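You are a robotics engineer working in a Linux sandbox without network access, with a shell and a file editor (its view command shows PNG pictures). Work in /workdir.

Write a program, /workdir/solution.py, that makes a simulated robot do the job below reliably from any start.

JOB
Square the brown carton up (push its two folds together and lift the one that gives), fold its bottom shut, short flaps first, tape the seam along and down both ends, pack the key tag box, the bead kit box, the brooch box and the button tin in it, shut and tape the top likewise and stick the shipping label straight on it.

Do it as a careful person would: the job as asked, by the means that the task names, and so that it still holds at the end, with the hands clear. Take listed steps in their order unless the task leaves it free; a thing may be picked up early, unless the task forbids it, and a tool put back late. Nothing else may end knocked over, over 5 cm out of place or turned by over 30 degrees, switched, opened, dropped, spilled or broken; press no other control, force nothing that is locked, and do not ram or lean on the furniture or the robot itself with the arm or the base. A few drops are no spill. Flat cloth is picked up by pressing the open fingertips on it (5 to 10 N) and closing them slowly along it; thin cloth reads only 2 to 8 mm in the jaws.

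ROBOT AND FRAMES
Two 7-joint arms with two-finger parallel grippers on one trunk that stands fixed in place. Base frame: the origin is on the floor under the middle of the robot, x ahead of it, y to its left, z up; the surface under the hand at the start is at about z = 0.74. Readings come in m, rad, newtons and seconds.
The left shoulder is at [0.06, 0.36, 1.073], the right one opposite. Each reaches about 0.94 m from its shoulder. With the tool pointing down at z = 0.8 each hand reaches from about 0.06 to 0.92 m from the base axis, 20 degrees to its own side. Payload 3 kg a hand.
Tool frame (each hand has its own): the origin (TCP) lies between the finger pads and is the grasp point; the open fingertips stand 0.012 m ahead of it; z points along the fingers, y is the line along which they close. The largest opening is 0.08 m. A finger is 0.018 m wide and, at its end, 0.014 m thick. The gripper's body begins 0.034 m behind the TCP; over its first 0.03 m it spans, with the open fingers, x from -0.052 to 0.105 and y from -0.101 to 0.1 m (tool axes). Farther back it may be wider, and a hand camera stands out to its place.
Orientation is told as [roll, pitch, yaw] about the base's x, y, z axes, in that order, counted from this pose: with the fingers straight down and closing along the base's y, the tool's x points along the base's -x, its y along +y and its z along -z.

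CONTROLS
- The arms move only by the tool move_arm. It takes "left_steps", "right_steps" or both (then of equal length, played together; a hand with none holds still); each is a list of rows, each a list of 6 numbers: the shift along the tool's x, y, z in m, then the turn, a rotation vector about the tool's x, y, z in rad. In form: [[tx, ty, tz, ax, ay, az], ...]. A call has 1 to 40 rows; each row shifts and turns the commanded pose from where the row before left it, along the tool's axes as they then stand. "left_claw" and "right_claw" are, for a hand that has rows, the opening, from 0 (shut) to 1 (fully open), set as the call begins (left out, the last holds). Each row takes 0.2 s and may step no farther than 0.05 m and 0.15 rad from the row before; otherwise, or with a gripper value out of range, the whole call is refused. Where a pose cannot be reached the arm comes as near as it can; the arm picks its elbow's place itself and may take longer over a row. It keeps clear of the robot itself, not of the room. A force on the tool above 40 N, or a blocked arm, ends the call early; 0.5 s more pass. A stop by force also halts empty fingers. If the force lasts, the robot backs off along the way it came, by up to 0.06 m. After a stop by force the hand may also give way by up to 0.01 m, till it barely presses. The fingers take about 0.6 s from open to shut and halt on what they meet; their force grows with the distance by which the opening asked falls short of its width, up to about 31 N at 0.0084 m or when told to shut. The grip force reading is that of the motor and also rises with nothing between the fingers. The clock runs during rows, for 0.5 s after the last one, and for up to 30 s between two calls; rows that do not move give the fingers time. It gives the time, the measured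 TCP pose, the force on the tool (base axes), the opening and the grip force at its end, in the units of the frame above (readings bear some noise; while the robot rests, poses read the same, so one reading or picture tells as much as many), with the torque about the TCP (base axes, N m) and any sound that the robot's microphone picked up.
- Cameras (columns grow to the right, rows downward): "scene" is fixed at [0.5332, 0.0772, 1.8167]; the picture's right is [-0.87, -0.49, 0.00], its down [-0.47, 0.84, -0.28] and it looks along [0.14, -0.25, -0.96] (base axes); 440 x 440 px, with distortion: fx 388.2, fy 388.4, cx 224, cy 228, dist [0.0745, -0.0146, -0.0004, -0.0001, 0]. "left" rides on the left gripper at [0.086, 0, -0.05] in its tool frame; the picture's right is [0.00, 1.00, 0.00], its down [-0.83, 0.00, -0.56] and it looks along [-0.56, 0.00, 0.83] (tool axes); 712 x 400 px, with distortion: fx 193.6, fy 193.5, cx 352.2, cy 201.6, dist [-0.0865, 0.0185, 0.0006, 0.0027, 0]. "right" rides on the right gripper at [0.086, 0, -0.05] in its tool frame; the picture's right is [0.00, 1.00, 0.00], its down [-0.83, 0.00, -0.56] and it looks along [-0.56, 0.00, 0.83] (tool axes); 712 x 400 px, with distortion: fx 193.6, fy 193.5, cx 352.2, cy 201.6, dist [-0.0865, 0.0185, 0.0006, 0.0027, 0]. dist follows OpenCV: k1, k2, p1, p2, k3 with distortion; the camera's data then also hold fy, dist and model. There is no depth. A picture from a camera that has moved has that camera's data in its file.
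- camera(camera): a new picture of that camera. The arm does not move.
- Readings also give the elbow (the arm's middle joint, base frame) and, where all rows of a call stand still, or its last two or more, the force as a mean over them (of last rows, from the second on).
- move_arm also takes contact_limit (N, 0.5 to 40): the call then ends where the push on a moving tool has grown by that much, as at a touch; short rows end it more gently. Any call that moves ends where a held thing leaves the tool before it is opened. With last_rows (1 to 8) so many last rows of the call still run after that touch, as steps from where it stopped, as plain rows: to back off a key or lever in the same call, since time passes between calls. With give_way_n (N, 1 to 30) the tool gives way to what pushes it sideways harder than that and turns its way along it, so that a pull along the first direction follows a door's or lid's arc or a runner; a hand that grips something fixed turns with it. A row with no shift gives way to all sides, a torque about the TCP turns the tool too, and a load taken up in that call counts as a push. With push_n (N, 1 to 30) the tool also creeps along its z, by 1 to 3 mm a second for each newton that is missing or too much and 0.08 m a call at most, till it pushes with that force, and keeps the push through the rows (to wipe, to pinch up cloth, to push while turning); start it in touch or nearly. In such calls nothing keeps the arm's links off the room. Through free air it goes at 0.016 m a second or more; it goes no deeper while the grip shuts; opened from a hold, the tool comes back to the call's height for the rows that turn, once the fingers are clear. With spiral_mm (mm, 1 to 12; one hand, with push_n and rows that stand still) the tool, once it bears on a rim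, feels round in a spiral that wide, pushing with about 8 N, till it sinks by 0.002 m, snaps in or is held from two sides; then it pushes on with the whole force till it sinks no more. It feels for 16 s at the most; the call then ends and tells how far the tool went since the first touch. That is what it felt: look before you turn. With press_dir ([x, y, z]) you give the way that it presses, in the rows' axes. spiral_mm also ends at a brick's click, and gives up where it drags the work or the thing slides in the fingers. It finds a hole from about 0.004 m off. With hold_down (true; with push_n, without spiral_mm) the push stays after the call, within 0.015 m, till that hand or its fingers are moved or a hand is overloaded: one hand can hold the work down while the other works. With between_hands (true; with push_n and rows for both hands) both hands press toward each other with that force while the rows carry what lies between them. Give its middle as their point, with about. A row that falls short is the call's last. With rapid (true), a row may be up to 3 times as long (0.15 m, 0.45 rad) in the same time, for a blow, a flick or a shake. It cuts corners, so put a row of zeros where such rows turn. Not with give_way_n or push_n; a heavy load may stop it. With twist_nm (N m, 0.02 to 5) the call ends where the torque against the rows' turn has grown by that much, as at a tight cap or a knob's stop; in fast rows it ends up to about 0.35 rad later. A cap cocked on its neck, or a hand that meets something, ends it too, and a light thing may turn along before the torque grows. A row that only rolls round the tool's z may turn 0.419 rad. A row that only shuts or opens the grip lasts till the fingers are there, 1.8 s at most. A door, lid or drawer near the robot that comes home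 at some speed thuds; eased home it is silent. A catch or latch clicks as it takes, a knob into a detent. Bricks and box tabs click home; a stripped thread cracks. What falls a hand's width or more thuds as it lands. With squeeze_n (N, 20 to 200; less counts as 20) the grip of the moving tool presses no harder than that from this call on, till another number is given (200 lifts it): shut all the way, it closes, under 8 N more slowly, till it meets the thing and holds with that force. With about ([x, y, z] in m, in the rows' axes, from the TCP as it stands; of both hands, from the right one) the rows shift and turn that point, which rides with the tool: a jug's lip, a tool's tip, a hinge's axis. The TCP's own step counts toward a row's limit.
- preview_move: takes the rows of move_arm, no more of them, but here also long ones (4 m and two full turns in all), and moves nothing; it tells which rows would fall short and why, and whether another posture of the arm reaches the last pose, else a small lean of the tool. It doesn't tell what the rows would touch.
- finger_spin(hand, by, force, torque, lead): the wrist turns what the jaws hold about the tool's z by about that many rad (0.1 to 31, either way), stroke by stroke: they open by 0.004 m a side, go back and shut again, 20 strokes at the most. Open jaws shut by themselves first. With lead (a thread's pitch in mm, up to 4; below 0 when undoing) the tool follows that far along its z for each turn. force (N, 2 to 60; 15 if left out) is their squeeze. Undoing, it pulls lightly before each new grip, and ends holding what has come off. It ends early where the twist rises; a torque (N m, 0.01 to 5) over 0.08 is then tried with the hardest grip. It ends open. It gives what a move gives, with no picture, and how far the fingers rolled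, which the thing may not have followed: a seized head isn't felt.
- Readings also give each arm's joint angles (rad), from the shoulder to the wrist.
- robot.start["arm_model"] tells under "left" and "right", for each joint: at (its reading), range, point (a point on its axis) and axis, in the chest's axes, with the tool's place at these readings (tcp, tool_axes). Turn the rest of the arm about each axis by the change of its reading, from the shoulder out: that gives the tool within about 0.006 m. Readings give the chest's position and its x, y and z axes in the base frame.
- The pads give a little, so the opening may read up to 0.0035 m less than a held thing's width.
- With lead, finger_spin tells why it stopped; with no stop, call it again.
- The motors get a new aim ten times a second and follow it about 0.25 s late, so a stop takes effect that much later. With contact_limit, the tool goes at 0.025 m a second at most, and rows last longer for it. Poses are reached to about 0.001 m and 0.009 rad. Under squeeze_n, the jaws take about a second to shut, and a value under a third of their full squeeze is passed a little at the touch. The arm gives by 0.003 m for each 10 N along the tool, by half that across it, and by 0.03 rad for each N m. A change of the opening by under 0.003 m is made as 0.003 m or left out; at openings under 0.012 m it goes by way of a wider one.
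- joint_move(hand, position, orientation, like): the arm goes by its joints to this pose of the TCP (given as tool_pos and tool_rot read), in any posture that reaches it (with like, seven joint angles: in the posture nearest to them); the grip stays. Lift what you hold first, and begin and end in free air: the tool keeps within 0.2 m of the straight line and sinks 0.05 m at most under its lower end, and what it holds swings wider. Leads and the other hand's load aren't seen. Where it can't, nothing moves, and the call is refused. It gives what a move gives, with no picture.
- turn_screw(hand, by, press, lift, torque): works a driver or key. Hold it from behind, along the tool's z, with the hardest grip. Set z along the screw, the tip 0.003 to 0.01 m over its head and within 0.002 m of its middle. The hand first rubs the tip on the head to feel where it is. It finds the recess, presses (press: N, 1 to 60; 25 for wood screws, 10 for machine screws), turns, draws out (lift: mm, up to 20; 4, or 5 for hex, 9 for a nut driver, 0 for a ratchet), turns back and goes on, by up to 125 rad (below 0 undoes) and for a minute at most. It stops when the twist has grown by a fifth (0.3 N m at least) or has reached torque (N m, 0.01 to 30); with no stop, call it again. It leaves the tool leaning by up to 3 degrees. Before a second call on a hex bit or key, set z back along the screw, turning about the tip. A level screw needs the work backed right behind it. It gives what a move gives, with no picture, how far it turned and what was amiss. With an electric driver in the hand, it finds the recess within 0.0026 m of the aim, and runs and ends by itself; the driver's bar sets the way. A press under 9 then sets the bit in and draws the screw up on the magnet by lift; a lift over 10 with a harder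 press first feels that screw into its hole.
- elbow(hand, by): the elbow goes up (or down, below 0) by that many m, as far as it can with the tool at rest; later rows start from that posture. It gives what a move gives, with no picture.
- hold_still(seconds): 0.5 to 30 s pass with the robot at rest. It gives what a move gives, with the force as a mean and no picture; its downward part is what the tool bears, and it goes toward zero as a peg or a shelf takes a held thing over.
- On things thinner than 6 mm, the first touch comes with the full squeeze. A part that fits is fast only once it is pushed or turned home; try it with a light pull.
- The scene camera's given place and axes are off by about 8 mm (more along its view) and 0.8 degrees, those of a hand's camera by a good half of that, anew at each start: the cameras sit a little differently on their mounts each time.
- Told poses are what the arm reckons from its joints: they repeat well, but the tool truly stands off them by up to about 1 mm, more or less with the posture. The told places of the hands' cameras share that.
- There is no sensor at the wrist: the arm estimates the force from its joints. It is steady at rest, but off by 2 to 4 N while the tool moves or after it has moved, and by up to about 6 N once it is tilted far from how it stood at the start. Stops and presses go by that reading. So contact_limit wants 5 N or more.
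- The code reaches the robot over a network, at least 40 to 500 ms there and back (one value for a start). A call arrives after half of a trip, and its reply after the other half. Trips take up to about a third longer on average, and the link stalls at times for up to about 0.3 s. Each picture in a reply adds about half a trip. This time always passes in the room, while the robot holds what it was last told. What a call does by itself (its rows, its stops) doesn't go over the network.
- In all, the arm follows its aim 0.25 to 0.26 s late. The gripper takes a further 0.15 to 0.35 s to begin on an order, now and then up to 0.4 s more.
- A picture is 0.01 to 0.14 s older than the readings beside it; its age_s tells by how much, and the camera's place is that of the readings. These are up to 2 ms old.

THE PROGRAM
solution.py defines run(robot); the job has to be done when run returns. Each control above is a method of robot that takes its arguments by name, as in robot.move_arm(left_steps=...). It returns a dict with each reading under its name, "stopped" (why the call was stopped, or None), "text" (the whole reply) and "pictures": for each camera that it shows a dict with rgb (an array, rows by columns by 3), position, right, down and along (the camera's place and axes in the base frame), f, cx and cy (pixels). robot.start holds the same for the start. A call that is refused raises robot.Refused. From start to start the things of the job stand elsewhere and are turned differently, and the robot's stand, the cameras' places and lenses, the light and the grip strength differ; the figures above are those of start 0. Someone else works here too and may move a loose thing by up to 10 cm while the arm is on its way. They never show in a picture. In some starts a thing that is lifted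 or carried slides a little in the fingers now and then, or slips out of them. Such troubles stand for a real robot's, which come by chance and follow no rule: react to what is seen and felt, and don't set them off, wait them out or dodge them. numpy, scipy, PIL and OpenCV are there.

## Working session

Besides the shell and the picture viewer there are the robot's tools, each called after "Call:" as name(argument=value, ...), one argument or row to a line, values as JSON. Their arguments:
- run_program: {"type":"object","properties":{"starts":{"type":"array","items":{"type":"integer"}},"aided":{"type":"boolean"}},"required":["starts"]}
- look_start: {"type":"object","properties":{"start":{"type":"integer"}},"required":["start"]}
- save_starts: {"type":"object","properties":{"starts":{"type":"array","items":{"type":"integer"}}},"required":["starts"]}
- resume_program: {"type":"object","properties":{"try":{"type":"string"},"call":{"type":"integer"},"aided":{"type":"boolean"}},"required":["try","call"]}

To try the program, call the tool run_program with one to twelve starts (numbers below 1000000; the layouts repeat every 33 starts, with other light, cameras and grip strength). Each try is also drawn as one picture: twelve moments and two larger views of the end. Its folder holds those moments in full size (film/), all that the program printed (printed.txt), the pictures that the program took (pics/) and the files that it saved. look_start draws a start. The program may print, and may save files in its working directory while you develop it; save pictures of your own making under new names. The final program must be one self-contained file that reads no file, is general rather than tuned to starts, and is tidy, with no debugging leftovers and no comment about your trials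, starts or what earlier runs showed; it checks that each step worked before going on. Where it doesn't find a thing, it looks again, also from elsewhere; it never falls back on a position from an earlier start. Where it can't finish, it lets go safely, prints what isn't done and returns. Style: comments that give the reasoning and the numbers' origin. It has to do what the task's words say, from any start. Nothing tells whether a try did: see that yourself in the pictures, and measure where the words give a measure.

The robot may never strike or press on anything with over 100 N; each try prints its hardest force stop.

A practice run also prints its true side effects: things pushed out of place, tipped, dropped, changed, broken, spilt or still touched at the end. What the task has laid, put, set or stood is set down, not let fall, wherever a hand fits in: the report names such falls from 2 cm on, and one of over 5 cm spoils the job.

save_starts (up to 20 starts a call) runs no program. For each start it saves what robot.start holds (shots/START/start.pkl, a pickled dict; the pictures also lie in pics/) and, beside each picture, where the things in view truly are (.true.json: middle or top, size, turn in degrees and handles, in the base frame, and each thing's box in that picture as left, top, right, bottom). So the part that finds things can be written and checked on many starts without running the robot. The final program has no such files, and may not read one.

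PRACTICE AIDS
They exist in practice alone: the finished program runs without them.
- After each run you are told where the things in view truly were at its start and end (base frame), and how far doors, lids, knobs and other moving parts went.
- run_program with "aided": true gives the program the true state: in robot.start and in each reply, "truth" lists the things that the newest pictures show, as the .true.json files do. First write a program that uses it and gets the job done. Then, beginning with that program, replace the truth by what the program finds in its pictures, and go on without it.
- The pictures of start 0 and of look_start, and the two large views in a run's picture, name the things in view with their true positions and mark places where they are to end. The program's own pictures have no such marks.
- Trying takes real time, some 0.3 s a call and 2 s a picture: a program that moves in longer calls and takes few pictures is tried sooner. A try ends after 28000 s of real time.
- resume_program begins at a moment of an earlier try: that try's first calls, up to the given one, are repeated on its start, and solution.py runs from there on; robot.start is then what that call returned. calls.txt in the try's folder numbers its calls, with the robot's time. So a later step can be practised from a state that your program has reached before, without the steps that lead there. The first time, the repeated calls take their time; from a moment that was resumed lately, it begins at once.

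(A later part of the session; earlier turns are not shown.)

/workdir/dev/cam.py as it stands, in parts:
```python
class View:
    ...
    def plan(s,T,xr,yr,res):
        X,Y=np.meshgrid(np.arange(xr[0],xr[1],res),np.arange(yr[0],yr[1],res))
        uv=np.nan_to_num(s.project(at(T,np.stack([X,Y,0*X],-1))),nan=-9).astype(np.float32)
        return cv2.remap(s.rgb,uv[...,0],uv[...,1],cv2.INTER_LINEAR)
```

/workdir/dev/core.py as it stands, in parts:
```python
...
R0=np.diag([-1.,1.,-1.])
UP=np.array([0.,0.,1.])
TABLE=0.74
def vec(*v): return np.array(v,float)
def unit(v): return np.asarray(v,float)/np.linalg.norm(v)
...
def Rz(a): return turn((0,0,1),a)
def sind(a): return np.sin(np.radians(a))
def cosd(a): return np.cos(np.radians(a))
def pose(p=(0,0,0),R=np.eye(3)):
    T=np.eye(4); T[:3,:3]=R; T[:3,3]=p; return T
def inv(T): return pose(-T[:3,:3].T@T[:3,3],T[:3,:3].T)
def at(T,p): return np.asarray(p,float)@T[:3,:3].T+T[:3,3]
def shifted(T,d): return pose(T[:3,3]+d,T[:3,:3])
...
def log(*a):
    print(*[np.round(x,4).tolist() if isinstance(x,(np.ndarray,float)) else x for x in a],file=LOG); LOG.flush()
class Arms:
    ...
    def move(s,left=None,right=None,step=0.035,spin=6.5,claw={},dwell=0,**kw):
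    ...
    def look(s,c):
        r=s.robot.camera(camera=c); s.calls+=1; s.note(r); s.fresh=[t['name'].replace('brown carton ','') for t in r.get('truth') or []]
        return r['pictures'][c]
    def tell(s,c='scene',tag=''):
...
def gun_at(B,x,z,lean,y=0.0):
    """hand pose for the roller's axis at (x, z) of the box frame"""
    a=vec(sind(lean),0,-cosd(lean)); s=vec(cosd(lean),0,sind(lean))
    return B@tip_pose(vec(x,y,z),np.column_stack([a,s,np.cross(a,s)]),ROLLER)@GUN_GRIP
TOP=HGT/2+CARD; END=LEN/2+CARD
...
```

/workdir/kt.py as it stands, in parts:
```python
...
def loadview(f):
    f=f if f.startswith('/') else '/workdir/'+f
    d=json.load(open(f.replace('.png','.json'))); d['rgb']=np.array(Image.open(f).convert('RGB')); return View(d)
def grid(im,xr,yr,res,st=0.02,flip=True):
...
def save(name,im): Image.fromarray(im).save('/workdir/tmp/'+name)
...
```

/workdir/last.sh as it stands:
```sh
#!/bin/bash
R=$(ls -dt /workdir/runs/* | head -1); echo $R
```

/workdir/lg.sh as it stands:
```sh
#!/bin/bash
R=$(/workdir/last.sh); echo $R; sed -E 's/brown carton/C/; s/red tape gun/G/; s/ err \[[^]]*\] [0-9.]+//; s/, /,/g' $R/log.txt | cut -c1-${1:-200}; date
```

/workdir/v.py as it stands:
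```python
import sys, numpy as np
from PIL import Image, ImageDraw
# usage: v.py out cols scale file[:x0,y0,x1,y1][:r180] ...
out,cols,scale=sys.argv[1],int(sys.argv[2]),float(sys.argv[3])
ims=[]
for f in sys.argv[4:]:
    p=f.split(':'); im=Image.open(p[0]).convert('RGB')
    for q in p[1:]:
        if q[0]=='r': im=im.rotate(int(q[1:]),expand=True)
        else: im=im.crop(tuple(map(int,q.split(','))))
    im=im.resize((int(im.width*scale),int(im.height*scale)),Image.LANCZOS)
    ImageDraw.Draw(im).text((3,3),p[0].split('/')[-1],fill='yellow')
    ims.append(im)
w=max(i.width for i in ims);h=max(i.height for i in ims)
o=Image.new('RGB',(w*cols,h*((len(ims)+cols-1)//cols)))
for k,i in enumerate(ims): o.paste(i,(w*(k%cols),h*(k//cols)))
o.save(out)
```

View /workdir/tmp/a.png

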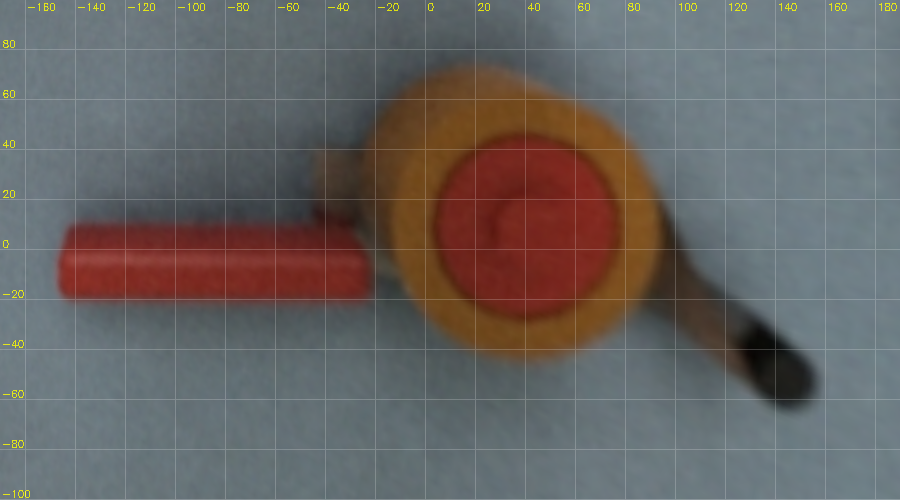

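View /workdir/tmp/b.png

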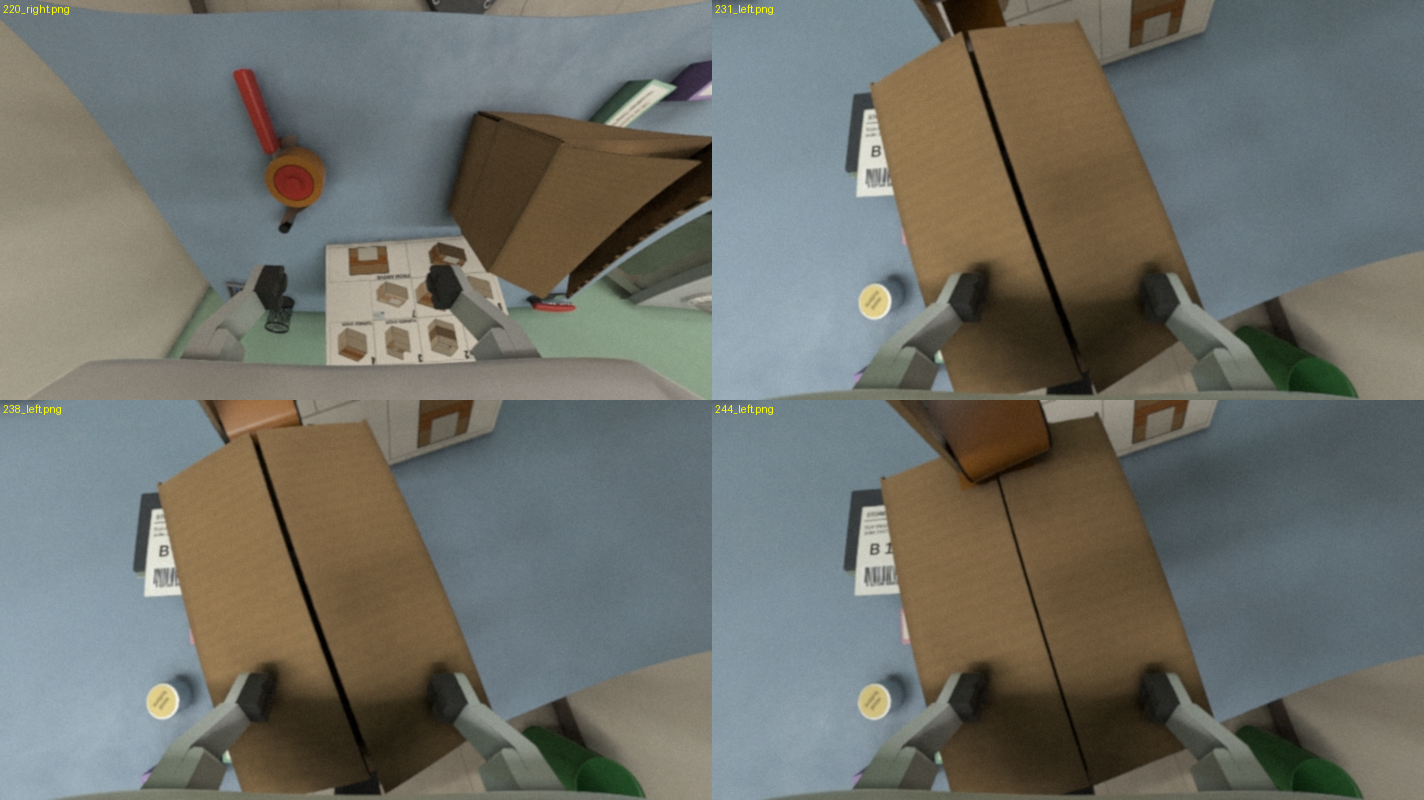

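```bash
cd /workdir; cat >> dev/core.py <<'E'
CAM=pose((0.086,0,-0.05),np.column_stack([(0,1,0),(-0.829,0,-0.559),(-0.559,0,0.829)]))
def eye(place,target,top):
    """hand pose with the camera at place, looking at target; top: where the tool's +x side leans"""
    z=unit(np.asarray(target)-place); d=-unit(np.asarray(top,float)-np.dot(top,z)*z)
    return pose(place,np.column_stack([np.cross(d,z),d,z]))@inv(CAM)
E
cat > dev/e26.py <<'E'
def run(robot):
    b=Arms(robot); b.strict=False
    t=b.truth['red tape gun']
    G=pose((*t['centre'][:2],TABLE+0.029),Rz(t['yaw']))
    b.move(right=pose((0.6,-0.5,1.0),R0),claw={'right':0.08})
    for place,target,top in (((0.11,-0.02,0.13),(0.12,-0.03,0),(-1,0,0)),((0.17,-0.03,0.14),(0.12,-0.03,0),(-1,0,0)),((0.12,0.06,0.12),(0.11,-0.0,0),(0,-1,0)),((0.16,0.09,0.10),(0.12,-0.0,0),(-0.5,-1,0)),((0.1,-0.12,0.12),(0.12,-0.03,0),(0,-1,0))):
        T=G@eye(vec(*place),vec(*target),vec(*top))
        b.move(right=[pose(b.aim['right'][:3,3]+UP*0.08,b.aim['right'][:3,:3]),shifted(T,UP*0.08),T]); b.look('right')
E
cat dev/core.py dev/e26.py > solution.py
```

```text
(no output)
```

Call:
run_program(
  starts=[4],
  aided=true,
)

```text
start 4: the program ran to its end; ended at 8 s after 11 calls; force stops 0; side effects: none; picture: runs/039_start4/film.png
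truly, at the start (base frame, m): brown carton middle [0.578, -0.154, 0.742], turned -99.0 degrees; key tag box middle [0.502, 0.026, 0.754], turned -16.0 degrees; brown carton inside top [0.533, -0.147, 0.818], turned -99.0 degrees; bead kit box middle [0.46, 0.125, 0.757], turned -90.0 degrees; brooch box middle [0.652, 0.025, 0.756], turned 80.0 degrees; button tin middle [0.568, 0.123, 0.754], turned 123.0 degrees; shipping label middle [0.746, 0.017, 0.815], turned -105.0 degrees; brown carton back wall middle [0.554, -0.302, 0.751], turned to 178.0 degrees (shut 90.0, open 0.0); brown carton back top flap middle [0.642, -0.316, 0.751], turned to 0.0 degrees (shut 90.0, open 0.0); brown carton back bottom flap middle [0.467, -0.288, 0.751], turned to 0.0 degrees (shut 90.0, open 0.0); brown carton front top flap middle [0.665, -0.168, 0.742], turned to 0.0 degrees (shut 90.0, open 0.0); brown carton left wall middle [0.583, -0.119, 0.748], turned to 2.0 degrees (shut 90.0, open 0.0); brown carton front bottom flap middle [0.49, -0.14, 0.742], turned to 0.0 degrees (shut 90.0, open 0.0); brown carton left top flap middle [0.667, -0.132, 0.748], turned to 0.0 degrees (shut 90.0, open 0.0); label feeder middle [0.771, 0.01, 0.777], turned -105.0 degrees; red tape gun middle [0.596, -0.574, 0.769], turned 10.0 degrees
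truly, at the end (base frame, m): brown carton middle [0.578, -0.154, 0.742], turned -99.0 degrees; key tag box middle [0.502, 0.026, 0.754], turned -16.0 degrees; brown carton inside top [0.533, -0.147, 0.818], turned -99.0 degrees; bead kit box middle [0.46, 0.125, 0.757], turned -90.0 degrees; brooch box middle [0.652, 0.025, 0.756], turned 80.0 degrees; button tin middle [0.568, 0.123, 0.754], turned 123.0 degrees; shipping label middle [0.746, 0.017, 0.815], turned -105.0 degrees; red tape gun middle [0.596, -0.574, 0.769], turned 10.0 degrees; brown carton right top flap middle [0.633, -0.35, 0.744], turned to -0.0 degrees (shut 90.0, open 0.0); label feeder middle [0.771, 0.01, 0.777], turned -105.0 degrees; brown carton back top flap middle [0.642, -0.316, 0.751], turned to 0.0 degrees (shut 90.0, open 0.0); leaflet middle [0.923, -0.301, 0.873], turned -85.0 degrees; brown carton right wall middle [0.549, -0.337, 0.744], turned to 2.0 degrees (shut 90.0, open 0.0); brown carton left bottom flap middle [0.499, -0.106, 0.748], turned to 0.0 degrees (shut 90.0, open 0.0); brown carton left wall middle [0.583, -0.119, 0.748], turned to 2.0 degrees (shut 90.0, open 0.0); brown carton back wall middle [0.554, -0.302, 0.751], turned to 178.0 degrees (shut 90.0, open 0.0)
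truly, parts that move: brown carton back wall turns from 90 (shut) to 0 (open) degrees: 178 at the start, 178 to 178 on the way, 178 at the end; brown carton back top flap turns from 90 (shut) to 0 (open) degrees: 0 at the start, 0 to 0 on the way, 0 at the end; brown carton back bottom flap turns from 90 (shut) to 0 (open) degrees: 0 at the start, 0 to 0 on the way, 0 at the end; brown carton front top flap turns from 90 (shut) to 0 (open) degrees: 0 at the start, 0 to 0 on the way, 0 at the end; brown carton left wall turns from 90 (shut) to 0 (open) degrees: 2 at the start, 2 to 2 on the way, 2 at the end; brown carton front bottom flap turns from 90 (shut) to 0 (open) degrees: 0 at the start, 0 to 0 on the way, 0 at the end; brown carton left top flap turns from 90 (shut) to 0 (open) degrees: 0 at the start, 0 to 0 on the way, 0 at the end; brown carton left bottom flap turns from 90 (shut) to 0 (open) degrees: 0 at the start, 0 to 0 on the way, 0 at the end
```

```bash
cd /workdir; ./lg.sh 120; R=$(./last.sh); python3 v.py tmp/a.png 2 1 $(ls $R/pics/*_right.png | tail -5)
```

```text
/workdir/runs/039_start4
#1 t2 R [0.5997,-0.4997,1.0003] F [-0.3,1.1,-0.2] T [-0.09,0.06,-0.05] w 0.0799 0.1
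   !! SHORT right [-0.173,1.251,-0.171,0.459,-0.091,1.848,-0.408] [0.7462,-0.5671,0.9065] [0.7582,-0.5724,0.8133] 2.3069
#2 t5 R [0.7462,-0.5671,0.9065] F [-0.1,-0.3,-0.4] T [0.18,0.05,0.14] w 0.0799 0.1
   !! SHORT right [-0.169,1.215,-0.176,0.459,-0.091,1.883,-0.417] [0.7442,-0.5657,0.9334] [0.7792,-0.5722,0.8101] 26.657
#4 t6 R [0.7442,-0.5657,0.9334] F [0.0,1.0,0.2] T [0.08,-0.04,0.0] w 0.0799 0.1
   !! SHORT right [-0.168,1.187,-0.18,0.468,-0.091,1.902,-0.422] [0.742,-0.5659,0.9495] [0.6958,-0.4966,0.7899] 95.9449
#6 t7 R [0.742,-0.5659,0.9495] F [1.1,0.7,-2.4] T [0.08,0.29,0.17] w 0.0799 0.1
   !! SHORT right [-0.162,1.164,-0.192,0.468,-0.084,1.927,-0.431] [0.7397,-0.565,0.9667] [0.7329,-0.4893,0.7749] 78.0695
#8 t7 R [0.7397,-0.565,0.9667] F [0.7,0.1,-2.6] T [0.11,0.19,0.15] w 0.0799 0.0
   !! SHORT right [-0.161,1.15,-0.195,0.469,-0.084,1.937,-0.433] [0.7383,-0.5643,0.9765] [0.7075,-0.5867,0.8434] 98.049
#10 t8 R [0.7383,-0.5643,0.9765] F [0.5,0.3,-0.8] T [-0.01,0.06,0.12] w 0.0799 0.1
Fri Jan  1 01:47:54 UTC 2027
```

View /workdir/tmp/a.png

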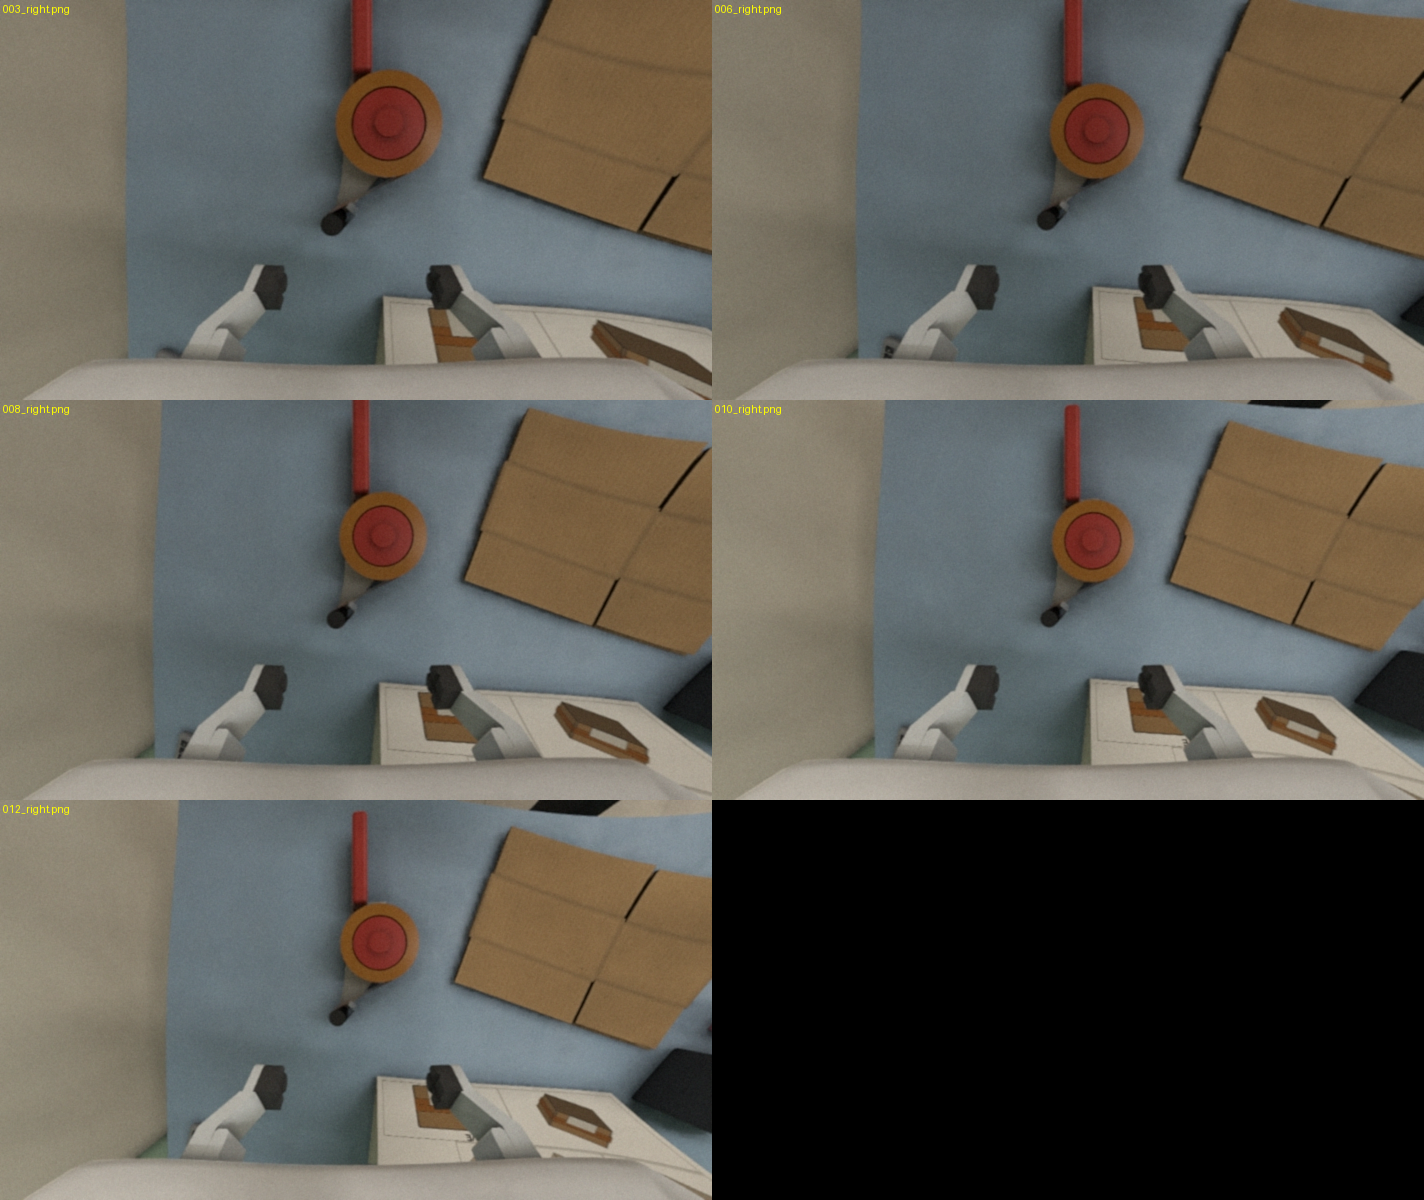

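```bash
cd /workdir; cat > t3.py <<'E'
exec(open('/workdir/kt.py').read())
v=loadview('runs/039_start4/pics/003_right.png'); G=pose((0.596,-0.574,0.769),Rz(10)); print(at(inv(G),v.p))
xr,yr=(0.05,0.18),(-0.08,0.06)
ims=[grid(v.plan(G@pose((0,0,z)),xr,yr,0.0002),xr,yr,0.0002) for z in (0.025,-0.027)]
save('a.png',np.hstack(ims))
E
python3 t3.py; grep -l . runs/0[0-3]*/pics/*_left.png | wc -l; python3 v.py tmp/b.png 2 3 runs/034_start4/pics/298_left.png:120,100,340,260 runs/036_start4/pics/299_left.png:110,260,330,400 runs/033_start4/pics/290_left.png:420,120,640,280 runs/033_start4/pics/288_left.png:420,120,640,280
```

```text
[ 0.096 -0.012  0.223]
97
```

View /workdir/tmp/a.png

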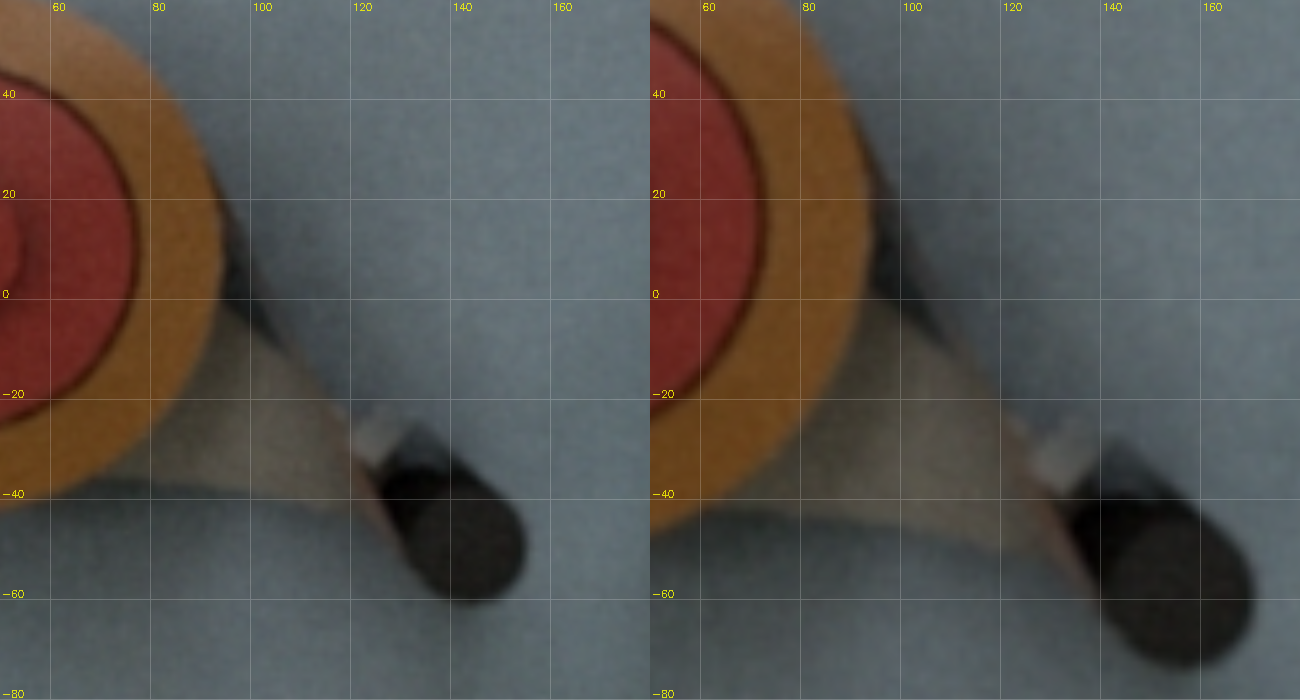

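View /workdir/tmp/b.png

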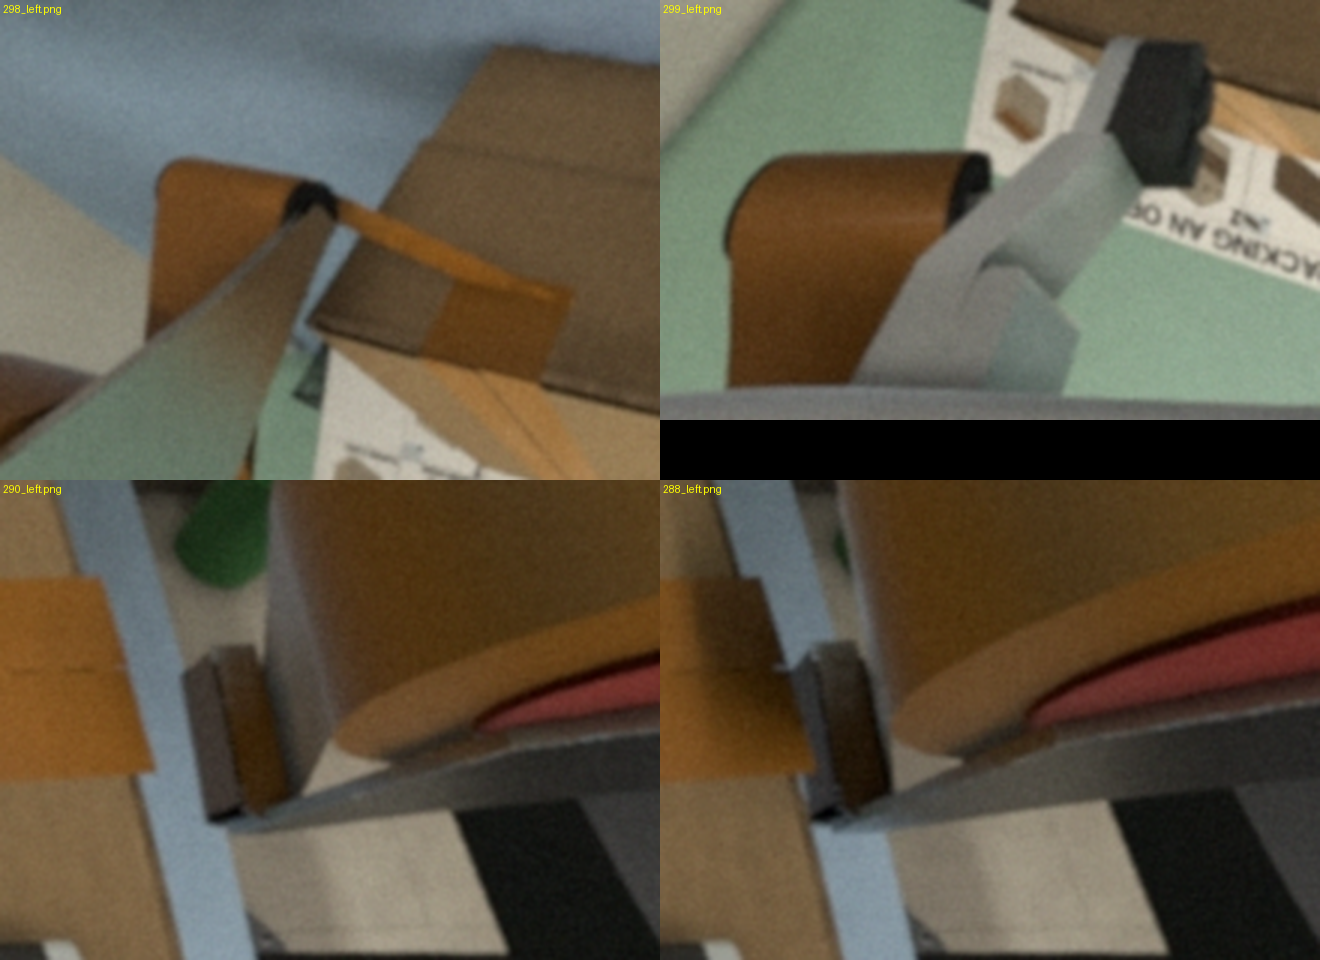

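```bash
cd /workdir; cat > dev/e25.py <<'E'
def run(robot):
    b=Arms(robot); b.strict=False
    B=pose((0.6215,-0.1535,0.866))
    b.move(right=gun_at(B,-END-RR-0.005,TOP-0.047,52),step=0.005)
    for l in (46,42,38,34,30,26,22,18,14,10):
        h=-0.007*sind(l)+0.026*cosd(l)
        b.move(right=gun_at(B,-END-max(h,RR)-0.001,TOP-0.047,l),spin=1.5); log('lean',l)
    b.tell('left')
    for d in (0.0,0.002,0.004):
        b.move(right=gun_at(B,-END-h+d,TOP-0.047,l),spin=2,step=0.003)
    b.move(right=gun_at(B,-END-h-0.03,TOP-0.047,l),spin=2,step=0.003); b.tell('left')
E
cat dev/core.py dev/e25.py > solution.py
```

```text
(no output)
```

Call:
resume_program(
  try="034_start4",
  call=233,
  aided=true,
)

```text
start 4: the program ran to its end; ended at 417 s after 17 calls; force stops 0; side effects: order carton front bottom is still touched; order tape gun is still touched; picture: runs/040_start4/film.png
truly, at the start (base frame, m): brown carton middle [0.578, -0.154, 0.742], turned -99.0 degrees; key tag box middle [0.502, 0.026, 0.754], turned -16.0 degrees; brown carton inside top [0.533, -0.147, 0.818], turned -99.0 degrees; bead kit box middle [0.46, 0.125, 0.757], turned -90.0 degrees; brooch box middle [0.652, 0.025, 0.756], turned 80.0 degrees; button tin middle [0.568, 0.123, 0.754], turned 123.0 degrees; shipping label middle [0.746, 0.017, 0.815], turned -105.0 degrees; brown carton back wall middle [0.554, -0.302, 0.751], turned to 178.0 degrees (shut 90.0, open 0.0); brown carton back top flap middle [0.642, -0.316, 0.751], turned to 0.0 degrees (shut 90.0, open 0.0); brown carton back bottom flap middle [0.467, -0.288, 0.751], turned to 0.0 degrees (shut 90.0, open 0.0); brown carton front top flap middle [0.665, -0.168, 0.742], turned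 to 0.0 degrees (shut 90.0, open 0.0); brown carton left wall middle [0.583, -0.119, 0.748], turned to 2.0 degrees (shut 90.0, open 0.0); brown carton front bottom flap middle [0.49, -0.14, 0.742], turned to 0.0 degrees (shut 90.0, open 0.0); brown carton left top flap middle [0.667, -0.132, 0.748], turned to 0.0 degrees (shut 90.0, open 0.0); label feeder middle [0.771, 0.01, 0.777], turned -105.0 degrees; red tape gun middle [0.596, -0.574, 0.769], turned 10.0 degrees
truly, at the end (base frame, m): brown carton middle [0.621, -0.076, 0.866], turned -180.0 degrees; key tag box middle [0.502, 0.026, 0.754], turned -16.0 degrees; brown carton inside top [0.621, -0.153, 0.911], turned -180.0 degrees; bead kit box middle [0.46, 0.125, 0.757], turned -90.0 degrees; brooch box middle [0.652, 0.025, 0.756], turned 80.0 degrees; button tin middle [0.568, 0.123, 0.754], turned 123.0 degrees; shipping label middle [0.746, 0.017, 0.815], turned -105.0 degrees; brown carton front bottom flap middle [0.621, -0.115, 0.917], turned to 90.0 degrees (shut 90.0, open 0.0); red tape gun middle [0.472, -0.152, 1.015], turned -10.0 degrees; brown carton right bottom flap middle [0.548, -0.154, 0.913], turned to 89.7 degrees (shut 90.0, open 0.0); brown carton back bottom flap middle [0.622, -0.192, 0.918], turned to 89.0 degrees (shut 90.0, open 0.0); brown carton left bottom flap middle [0.695, -0.153, 0.913], turned to 89.8 degrees (shut 90.0, open 0.0); brown carton right wall middle [0.51, -0.154, 0.866], turned to 90.0 degrees (shut 90.0, open 0.0); brown carton back wall middle [0.622, -0.23, 0.866], turned to 90.0 degrees (shut 90.0, open 0.0); brown carton front top flap middle [0.621, -0.077, 0.778], turned to 0.7 degrees (shut 90.0, open 0.0); brown carton left wall middle [0.733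, -0.153, 0.866], turned to 90.0 degrees (shut 90.0, open 0.0)
truly, parts that move: brown carton back wall turns from 90 (shut) to 0 (open) degrees: 178 at the start, 90 to 178 on the way, 90 at the end; brown carton back top flap turns from 90 (shut) to 0 (open) degrees: 0 at the start, 0 to 0 on the way, 0 at the end; brown carton back bottom flap turns from 90 (shut) to 0 (open) degrees: 0 at the start, 0 to 89.1 on the way, 89 at the end; brown carton front top flap turns from 90 (shut) to 0 (open) degrees: 0 at the start, 0 to 0.7 on the way, 0.7 at the end; brown carton left wall turns from 90 (shut) to 0 (open) degrees: 2 at the start, 2 to 90 on the way, 90 at the end; brown carton front bottom flap turns from 90 (shut) to 0 (open) degrees: 0 at the start, 0 to 90 on the way, 90 at the end; brown carton left top flap turns from 90 (shut) to 0 (open) degrees: 0 at the start, 0 to 0 on the way, 0 at the end; brown carton right bottom flap turns from 90 (shut) to 0 (open) degrees: 89.7 at the start, 89.7 to 89.7 on the way, 89.7 at the end
```

```bash
cd /workdir; ./lg.sh 170 | sed 's/TRUTH.* G /   G /'
```

```text
/workdir/runs/040_start4
#1 t400 R [0.3623,-0.1543,1.0167] F [0.0,0.6,-3.9] T [0.14,0.03,-0.12] w 0.0231 24.3
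#2 t402 R [0.3805,-0.1539,1.0298] F [-1.6,1.6,-2.8] T [-0.13,0.02,-0.15] w 0.0231 25.2
lean 46
#3 t403 R [0.3894,-0.1543,1.0384] F [-2.3,1.0,-4.3] T [-0.05,0.05,-0.29] w 0.0231 25.1
lean 42
#4 t404 R [0.4,-0.1537,1.0443] F [-0.7,1.8,-3.9] T [-0.13,0.0,-0.16] w 0.0231 25.2
lean 38
#5 t405 R [0.4111,-0.1543,1.0509] F [-1.0,0.7,-3.1] T [-0.24,0.04,-0.2] w 0.0231 24.7
lean 34
#6 t406 R [0.4216,-0.1543,1.0558] F [-0.7,0.5,-4.0] T [-0.04,0.01,-0.03] w 0.0231 25.0
lean 30
#7 t407 R [0.4334,-0.1541,1.0608] F [-1.3,1.7,-4.3] T [0.06,-0.03,-0.21] w 0.0231 24.9
lean 26
#8 t408 R [0.4452,-0.1542,1.0634] F [-1.4,0.9,-4.5] T [0.0,-0.06,-0.19] w 0.0228 24.3
lean 22
#9 t410 R [0.456,-0.1542,1.067] F [-3.4,0.7,-1.0] T [0.14,0.19,-0.16] w 0.0228 25.1
lean 18
#10 t411 R [0.4667,-0.1532,1.0706] F [-8.4,0.5,7.1] T [-0.05,0.56,-0.01] w 0.0228 24.8
lean 14
   !! SHORT right [1.936,-1.248,-1.431,2.155,2.866,-0.585,-1.328] [0.4667,-0.1532,1.0706] [0.4824,-0.1535,1.0669] 4.0212
#11 t411 R [0.4667,-0.1532,1.0706] F [-8.3,0.5,6.8] T [-0.04,0.55,0.02] w 0.0228 24.9
lean 10
     G [0.494,-0.155,1.02] yaw -18.0 tilt 87 ribo=90 riwa=90
#13 t413 R [0.4704,-0.1516,1.0699] F [-11.3,1.2,12.2] T [0.07,0.53,0.01] w 0.0231 24.8
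#14 t413 R [0.4716,-0.152,1.0701] F [-10.6,1.4,10.4] T [0.13,0.65,0.03] w 0.0235 24.9
#15 t414 R [0.4735,-0.1512,1.0703] F [-10.8,1.0,12.8] T [0.13,0.69,0.03] w 0.0238 24.9
   !! SHORT right [1.89,-1.339,-1.337,2.283,2.627,-0.559,-1.063] [0.4432,-0.1512,1.0637] [0.4534,-0.1535,1.0669] 3.9891
#16 t417 R [0.4432,-0.1512,1.0637] F [-0.7,0.4,-4.4] T [0.27,-0.09,-0.09] w 0.0221 24.4
     G [0.472,-0.152,1.015] yaw -10.0 tilt 88 ribo=90 riwa=90
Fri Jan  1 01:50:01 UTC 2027
```

```bash
cd /workdir; cat > dev/e25.py <<'E'
def run(robot):
    b=Arms(robot); b.strict=False
    B=pose((0.6215,-0.1535,0.866))
    b.move(right=gun_at(B,-END-RR-0.005,TOP-0.036,52),step=0.005)
    for l in (46,42,38,34,30,26,22,18):
        b.move(right=gun_at(B,-END-RR+0.001,TOP-0.036,l),spin=1.5); log('lean',l)
    b.tell('left')
    b.move(right=gun_at(B,-END-0.05,TOP-0.036,l),spin=2,step=0.003); b.tell('left')
E
cat dev/core.py dev/e25.py > solution.py
```

```text
(no output)
```

Call:
resume_program(
  try="034_start4",
  call=233,
  aided=true,
)

```text
start 4: the program ran to its end; ended at 413 s after 12 calls; force stops 0; side effects: order carton front bottom is still touched; order tape gun is still touched; picture: runs/041_start4/film.png
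truly, at the start (base frame, m): brown carton middle [0.578, -0.154, 0.742], turned -99.0 degrees; key tag box middle [0.502, 0.026, 0.754], turned -16.0 degrees; brown carton inside top [0.533, -0.147, 0.818], turned -99.0 degrees; bead kit box middle [0.46, 0.125, 0.757], turned -90.0 degrees; brooch box middle [0.652, 0.025, 0.756], turned 80.0 degrees; button tin middle [0.568, 0.123, 0.754], turned 123.0 degrees; shipping label middle [0.746, 0.017, 0.815], turned -105.0 degrees; brown carton back wall middle [0.554, -0.302, 0.751], turned to 178.0 degrees (shut 90.0, open 0.0); brown carton back top flap middle [0.642, -0.316, 0.751], turned to 0.0 degrees (shut 90.0, open 0.0); brown carton back bottom flap middle [0.467, -0.288, 0.751], turned to 0.0 degrees (shut 90.0, open 0.0); brown carton front top flap middle [0.665, -0.168, 0.742], turned to 0.0 degrees (shut 90.0, open 0.0); brown carton left wall middle [0.583, -0.119, 0.748], turned to 2.0 degrees (shut 90.0, open 0.0); brown carton front bottom flap middle [0.49, -0.14, 0.742], turned to 0.0 degrees (shut 90.0, open 0.0); brown carton left top flap middle [0.667, -0.132, 0.748], turned to 0.0 degrees (shut 90.0, open 0.0); label feeder middle [0.771, 0.01, 0.777], turned -105.0 degrees; red tape gun middle [0.596, -0.574, 0.769], turned 10.0 degrees
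truly, at the end (base frame, m): brown carton middle [0.621, -0.076, 0.866], turned -180.0 degrees; key tag box middle [0.502, 0.026, 0.754], turned -16.0 degrees; brown carton inside top [0.621, -0.153, 0.911], turned -180.0 degrees; bead kit box middle [0.46, 0.125, 0.757], turned -90.0 degrees; brooch box middle [0.652, 0.025, 0.756], turned 80.0 degrees; button tin middle [0.568, 0.123, 0.754], turned 123.0 degrees; shipping label middle [0.746, 0.017, 0.815], turned -105.0 degrees; brown carton front bottom flap middle [0.621, -0.114, 0.917], turned to 89.9 degrees (shut 90.0, open 0.0); red tape gun middle [0.462, -0.156, 1.03], turned -14.0 degrees; brown carton right bottom flap middle [0.548, -0.153, 0.913], turned to 89.7 degrees (shut 90.0, open 0.0); brown carton back bottom flap middle [0.622, -0.192, 0.918], turned to 89.1 degrees (shut 90.0, open 0.0); brown carton left bottom flap middle [0.695, -0.153, 0.913], turned to 89.8 degrees (shut 90.0, open 0.0); brown carton right wall middle [0.51, -0.154, 0.866], turned to 90.0 degrees (shut 90.0, open 0.0); brown carton back wall middle [0.622, -0.23, 0.866], turned to 90.0 degrees (shut 90.0, open 0.0); brown carton front top flap middle [0.621, -0.077, 0.778], turned to 0.9 degrees (shut 90.0, open 0.0); brown carton left wall middle [0.733, -0.153, 0.866], turned to 90.0 degrees (shut 90.0, open 0.0)
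truly, parts that move: brown carton back wall turns from 90 (shut) to 0 (open) degrees: 178 at the start, 90 to 178 on the way, 90 at the end; brown carton back top flap turns from 90 (shut) to 0 (open) degrees: 0 at the start, 0 to 0 on the way, 0 at the end; brown carton back bottom flap turns from 90 (shut) to 0 (open) degrees: 0 at the start, 0 to 89.1 on the way, 89.1 at the end; brown carton front top flap turns from 90 (shut) to 0 (open) degrees: 0 at the start, 0 to 0.9 on the way, 0.9 at the end; brown carton left wall turns from 90 (shut) to 0 (open) degrees: 2 at the start, 2 to 90 on the way, 90 at the end; brown carton front bottom flap turns from 90 (shut) to 0 (open) degrees: 0 at the start, 0 to 89.9 on the way, 89.9 at the end; brown carton left top flap turns from 90 (shut) to 0 (open) degrees: 0 at the start, 0 to 0 on the way, 0 at the end; brown carton right bottom flap turns from 90 (shut) to 0 (open) degrees: 89.7 at the start, 89.7 to 89.7 on the way, 89.7 at the end
```

```bash
cd /workdir; ./lg.sh 170 | sed 's/TRUTH.* G /   G /'
```

```text
/workdir/runs/041_start4
#1 t401 R [0.3617,-0.1538,1.0277] F [-0.9,0.8,-4.0] T [0.07,0.05,-0.21] w 0.0231 24.3
#2 t402 R [0.3832,-0.1534,1.0402] F [-1.3,1.7,-3.2] T [-0.19,0.05,-0.15] w 0.0231 25.2
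lean 46
#3 t403 R [0.3939,-0.154,1.0486] F [-0.7,0.9,-3.4] T [-0.04,0.1,-0.21] w 0.0231 24.7
lean 42
#4 t404 R [0.4057,-0.1534,1.0556] F [-2.4,1.3,-4.0] T [-0.12,0.03,-0.34] w 0.0231 25.4
lean 38
#5 t405 R [0.4177,-0.1536,1.0613] F [-1.5,0.8,-3.9] T [0.04,-0.03,-0.24] w 0.0231 25.5
lean 34
#6 t407 R [0.4302,-0.1543,1.0672] F [-2.7,0.8,-3.7] T [-0.1,0.09,-0.28] w 0.0231 25.0
lean 30
#7 t408 R [0.4429,-0.1537,1.0708] F [-3.1,0.0,-4.5] T [-0.1,0.48,-0.25] w 0.0231 24.7
   >> heard: snap
lean 26
#8 t409 R [0.4554,-0.1538,1.0749] F [-4.7,0.2,-2.8] T [-0.06,0.31,-0.35] w 0.0231 24.4
lean 22
#9 t410 R [0.4681,-0.1539,1.0782] F [-6.4,1.1,1.6] T [-0.22,0.72,-0.08] w 0.0231 25.0
lean 18
     G [0.497,-0.156,1.03] yaw -17.0 tilt 86 ribo=90 riwa=90
#11 t413 R [0.4299,-0.1541,1.0773] F [0.6,0.9,-3.9] T [0.27,0.05,0.0] w 0.0224 24.8
     G [0.462,-0.156,1.03] yaw -14.0 tilt 86 ribo=90 riwa=90
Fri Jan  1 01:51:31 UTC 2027
```

```bash
cd /workdir; cat plans.py; python3 plans.py 7 9 18 17 22 25 26 28 30 19 27 4
```

```text
exec(open('/workdir/kt.py').read())
import sys
ks=list(map(int,sys.argv[1:])); ims=[]
for k in ks:
    v=loadview(f'shots/{k}/pics/000_scene.png')
    T=pose((0,0,TABLE),Rz(-90))  # picture right = -y, up = +x
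    im=v.plan(T,(-0.45,0.8),(0.3,1.15),0.0032)[::-1].copy()
    H,W=im.shape[:2]
    for x in (0.4,0.6,0.8,1.0):
        r=int(H-1-(x-0.3)/0.0032); im[r,::3]=255
    for y in (-0.6,-0.4,-0.2,0,0.2,0.4):
        c=int((-y+0.45)/0.0032); im[::3,c]=255 if y else (255,255,0)
    cv2.putText(im,str(k),(3,16),0,0.6,(255,0,0),2); ims.append(im)
while len(ims)%4: ims.append(ims[0]*0)
save('a.png',np.vstack([np.hstack(ims[i:i+4]) for i in range(0,len(ims),4)]))
```

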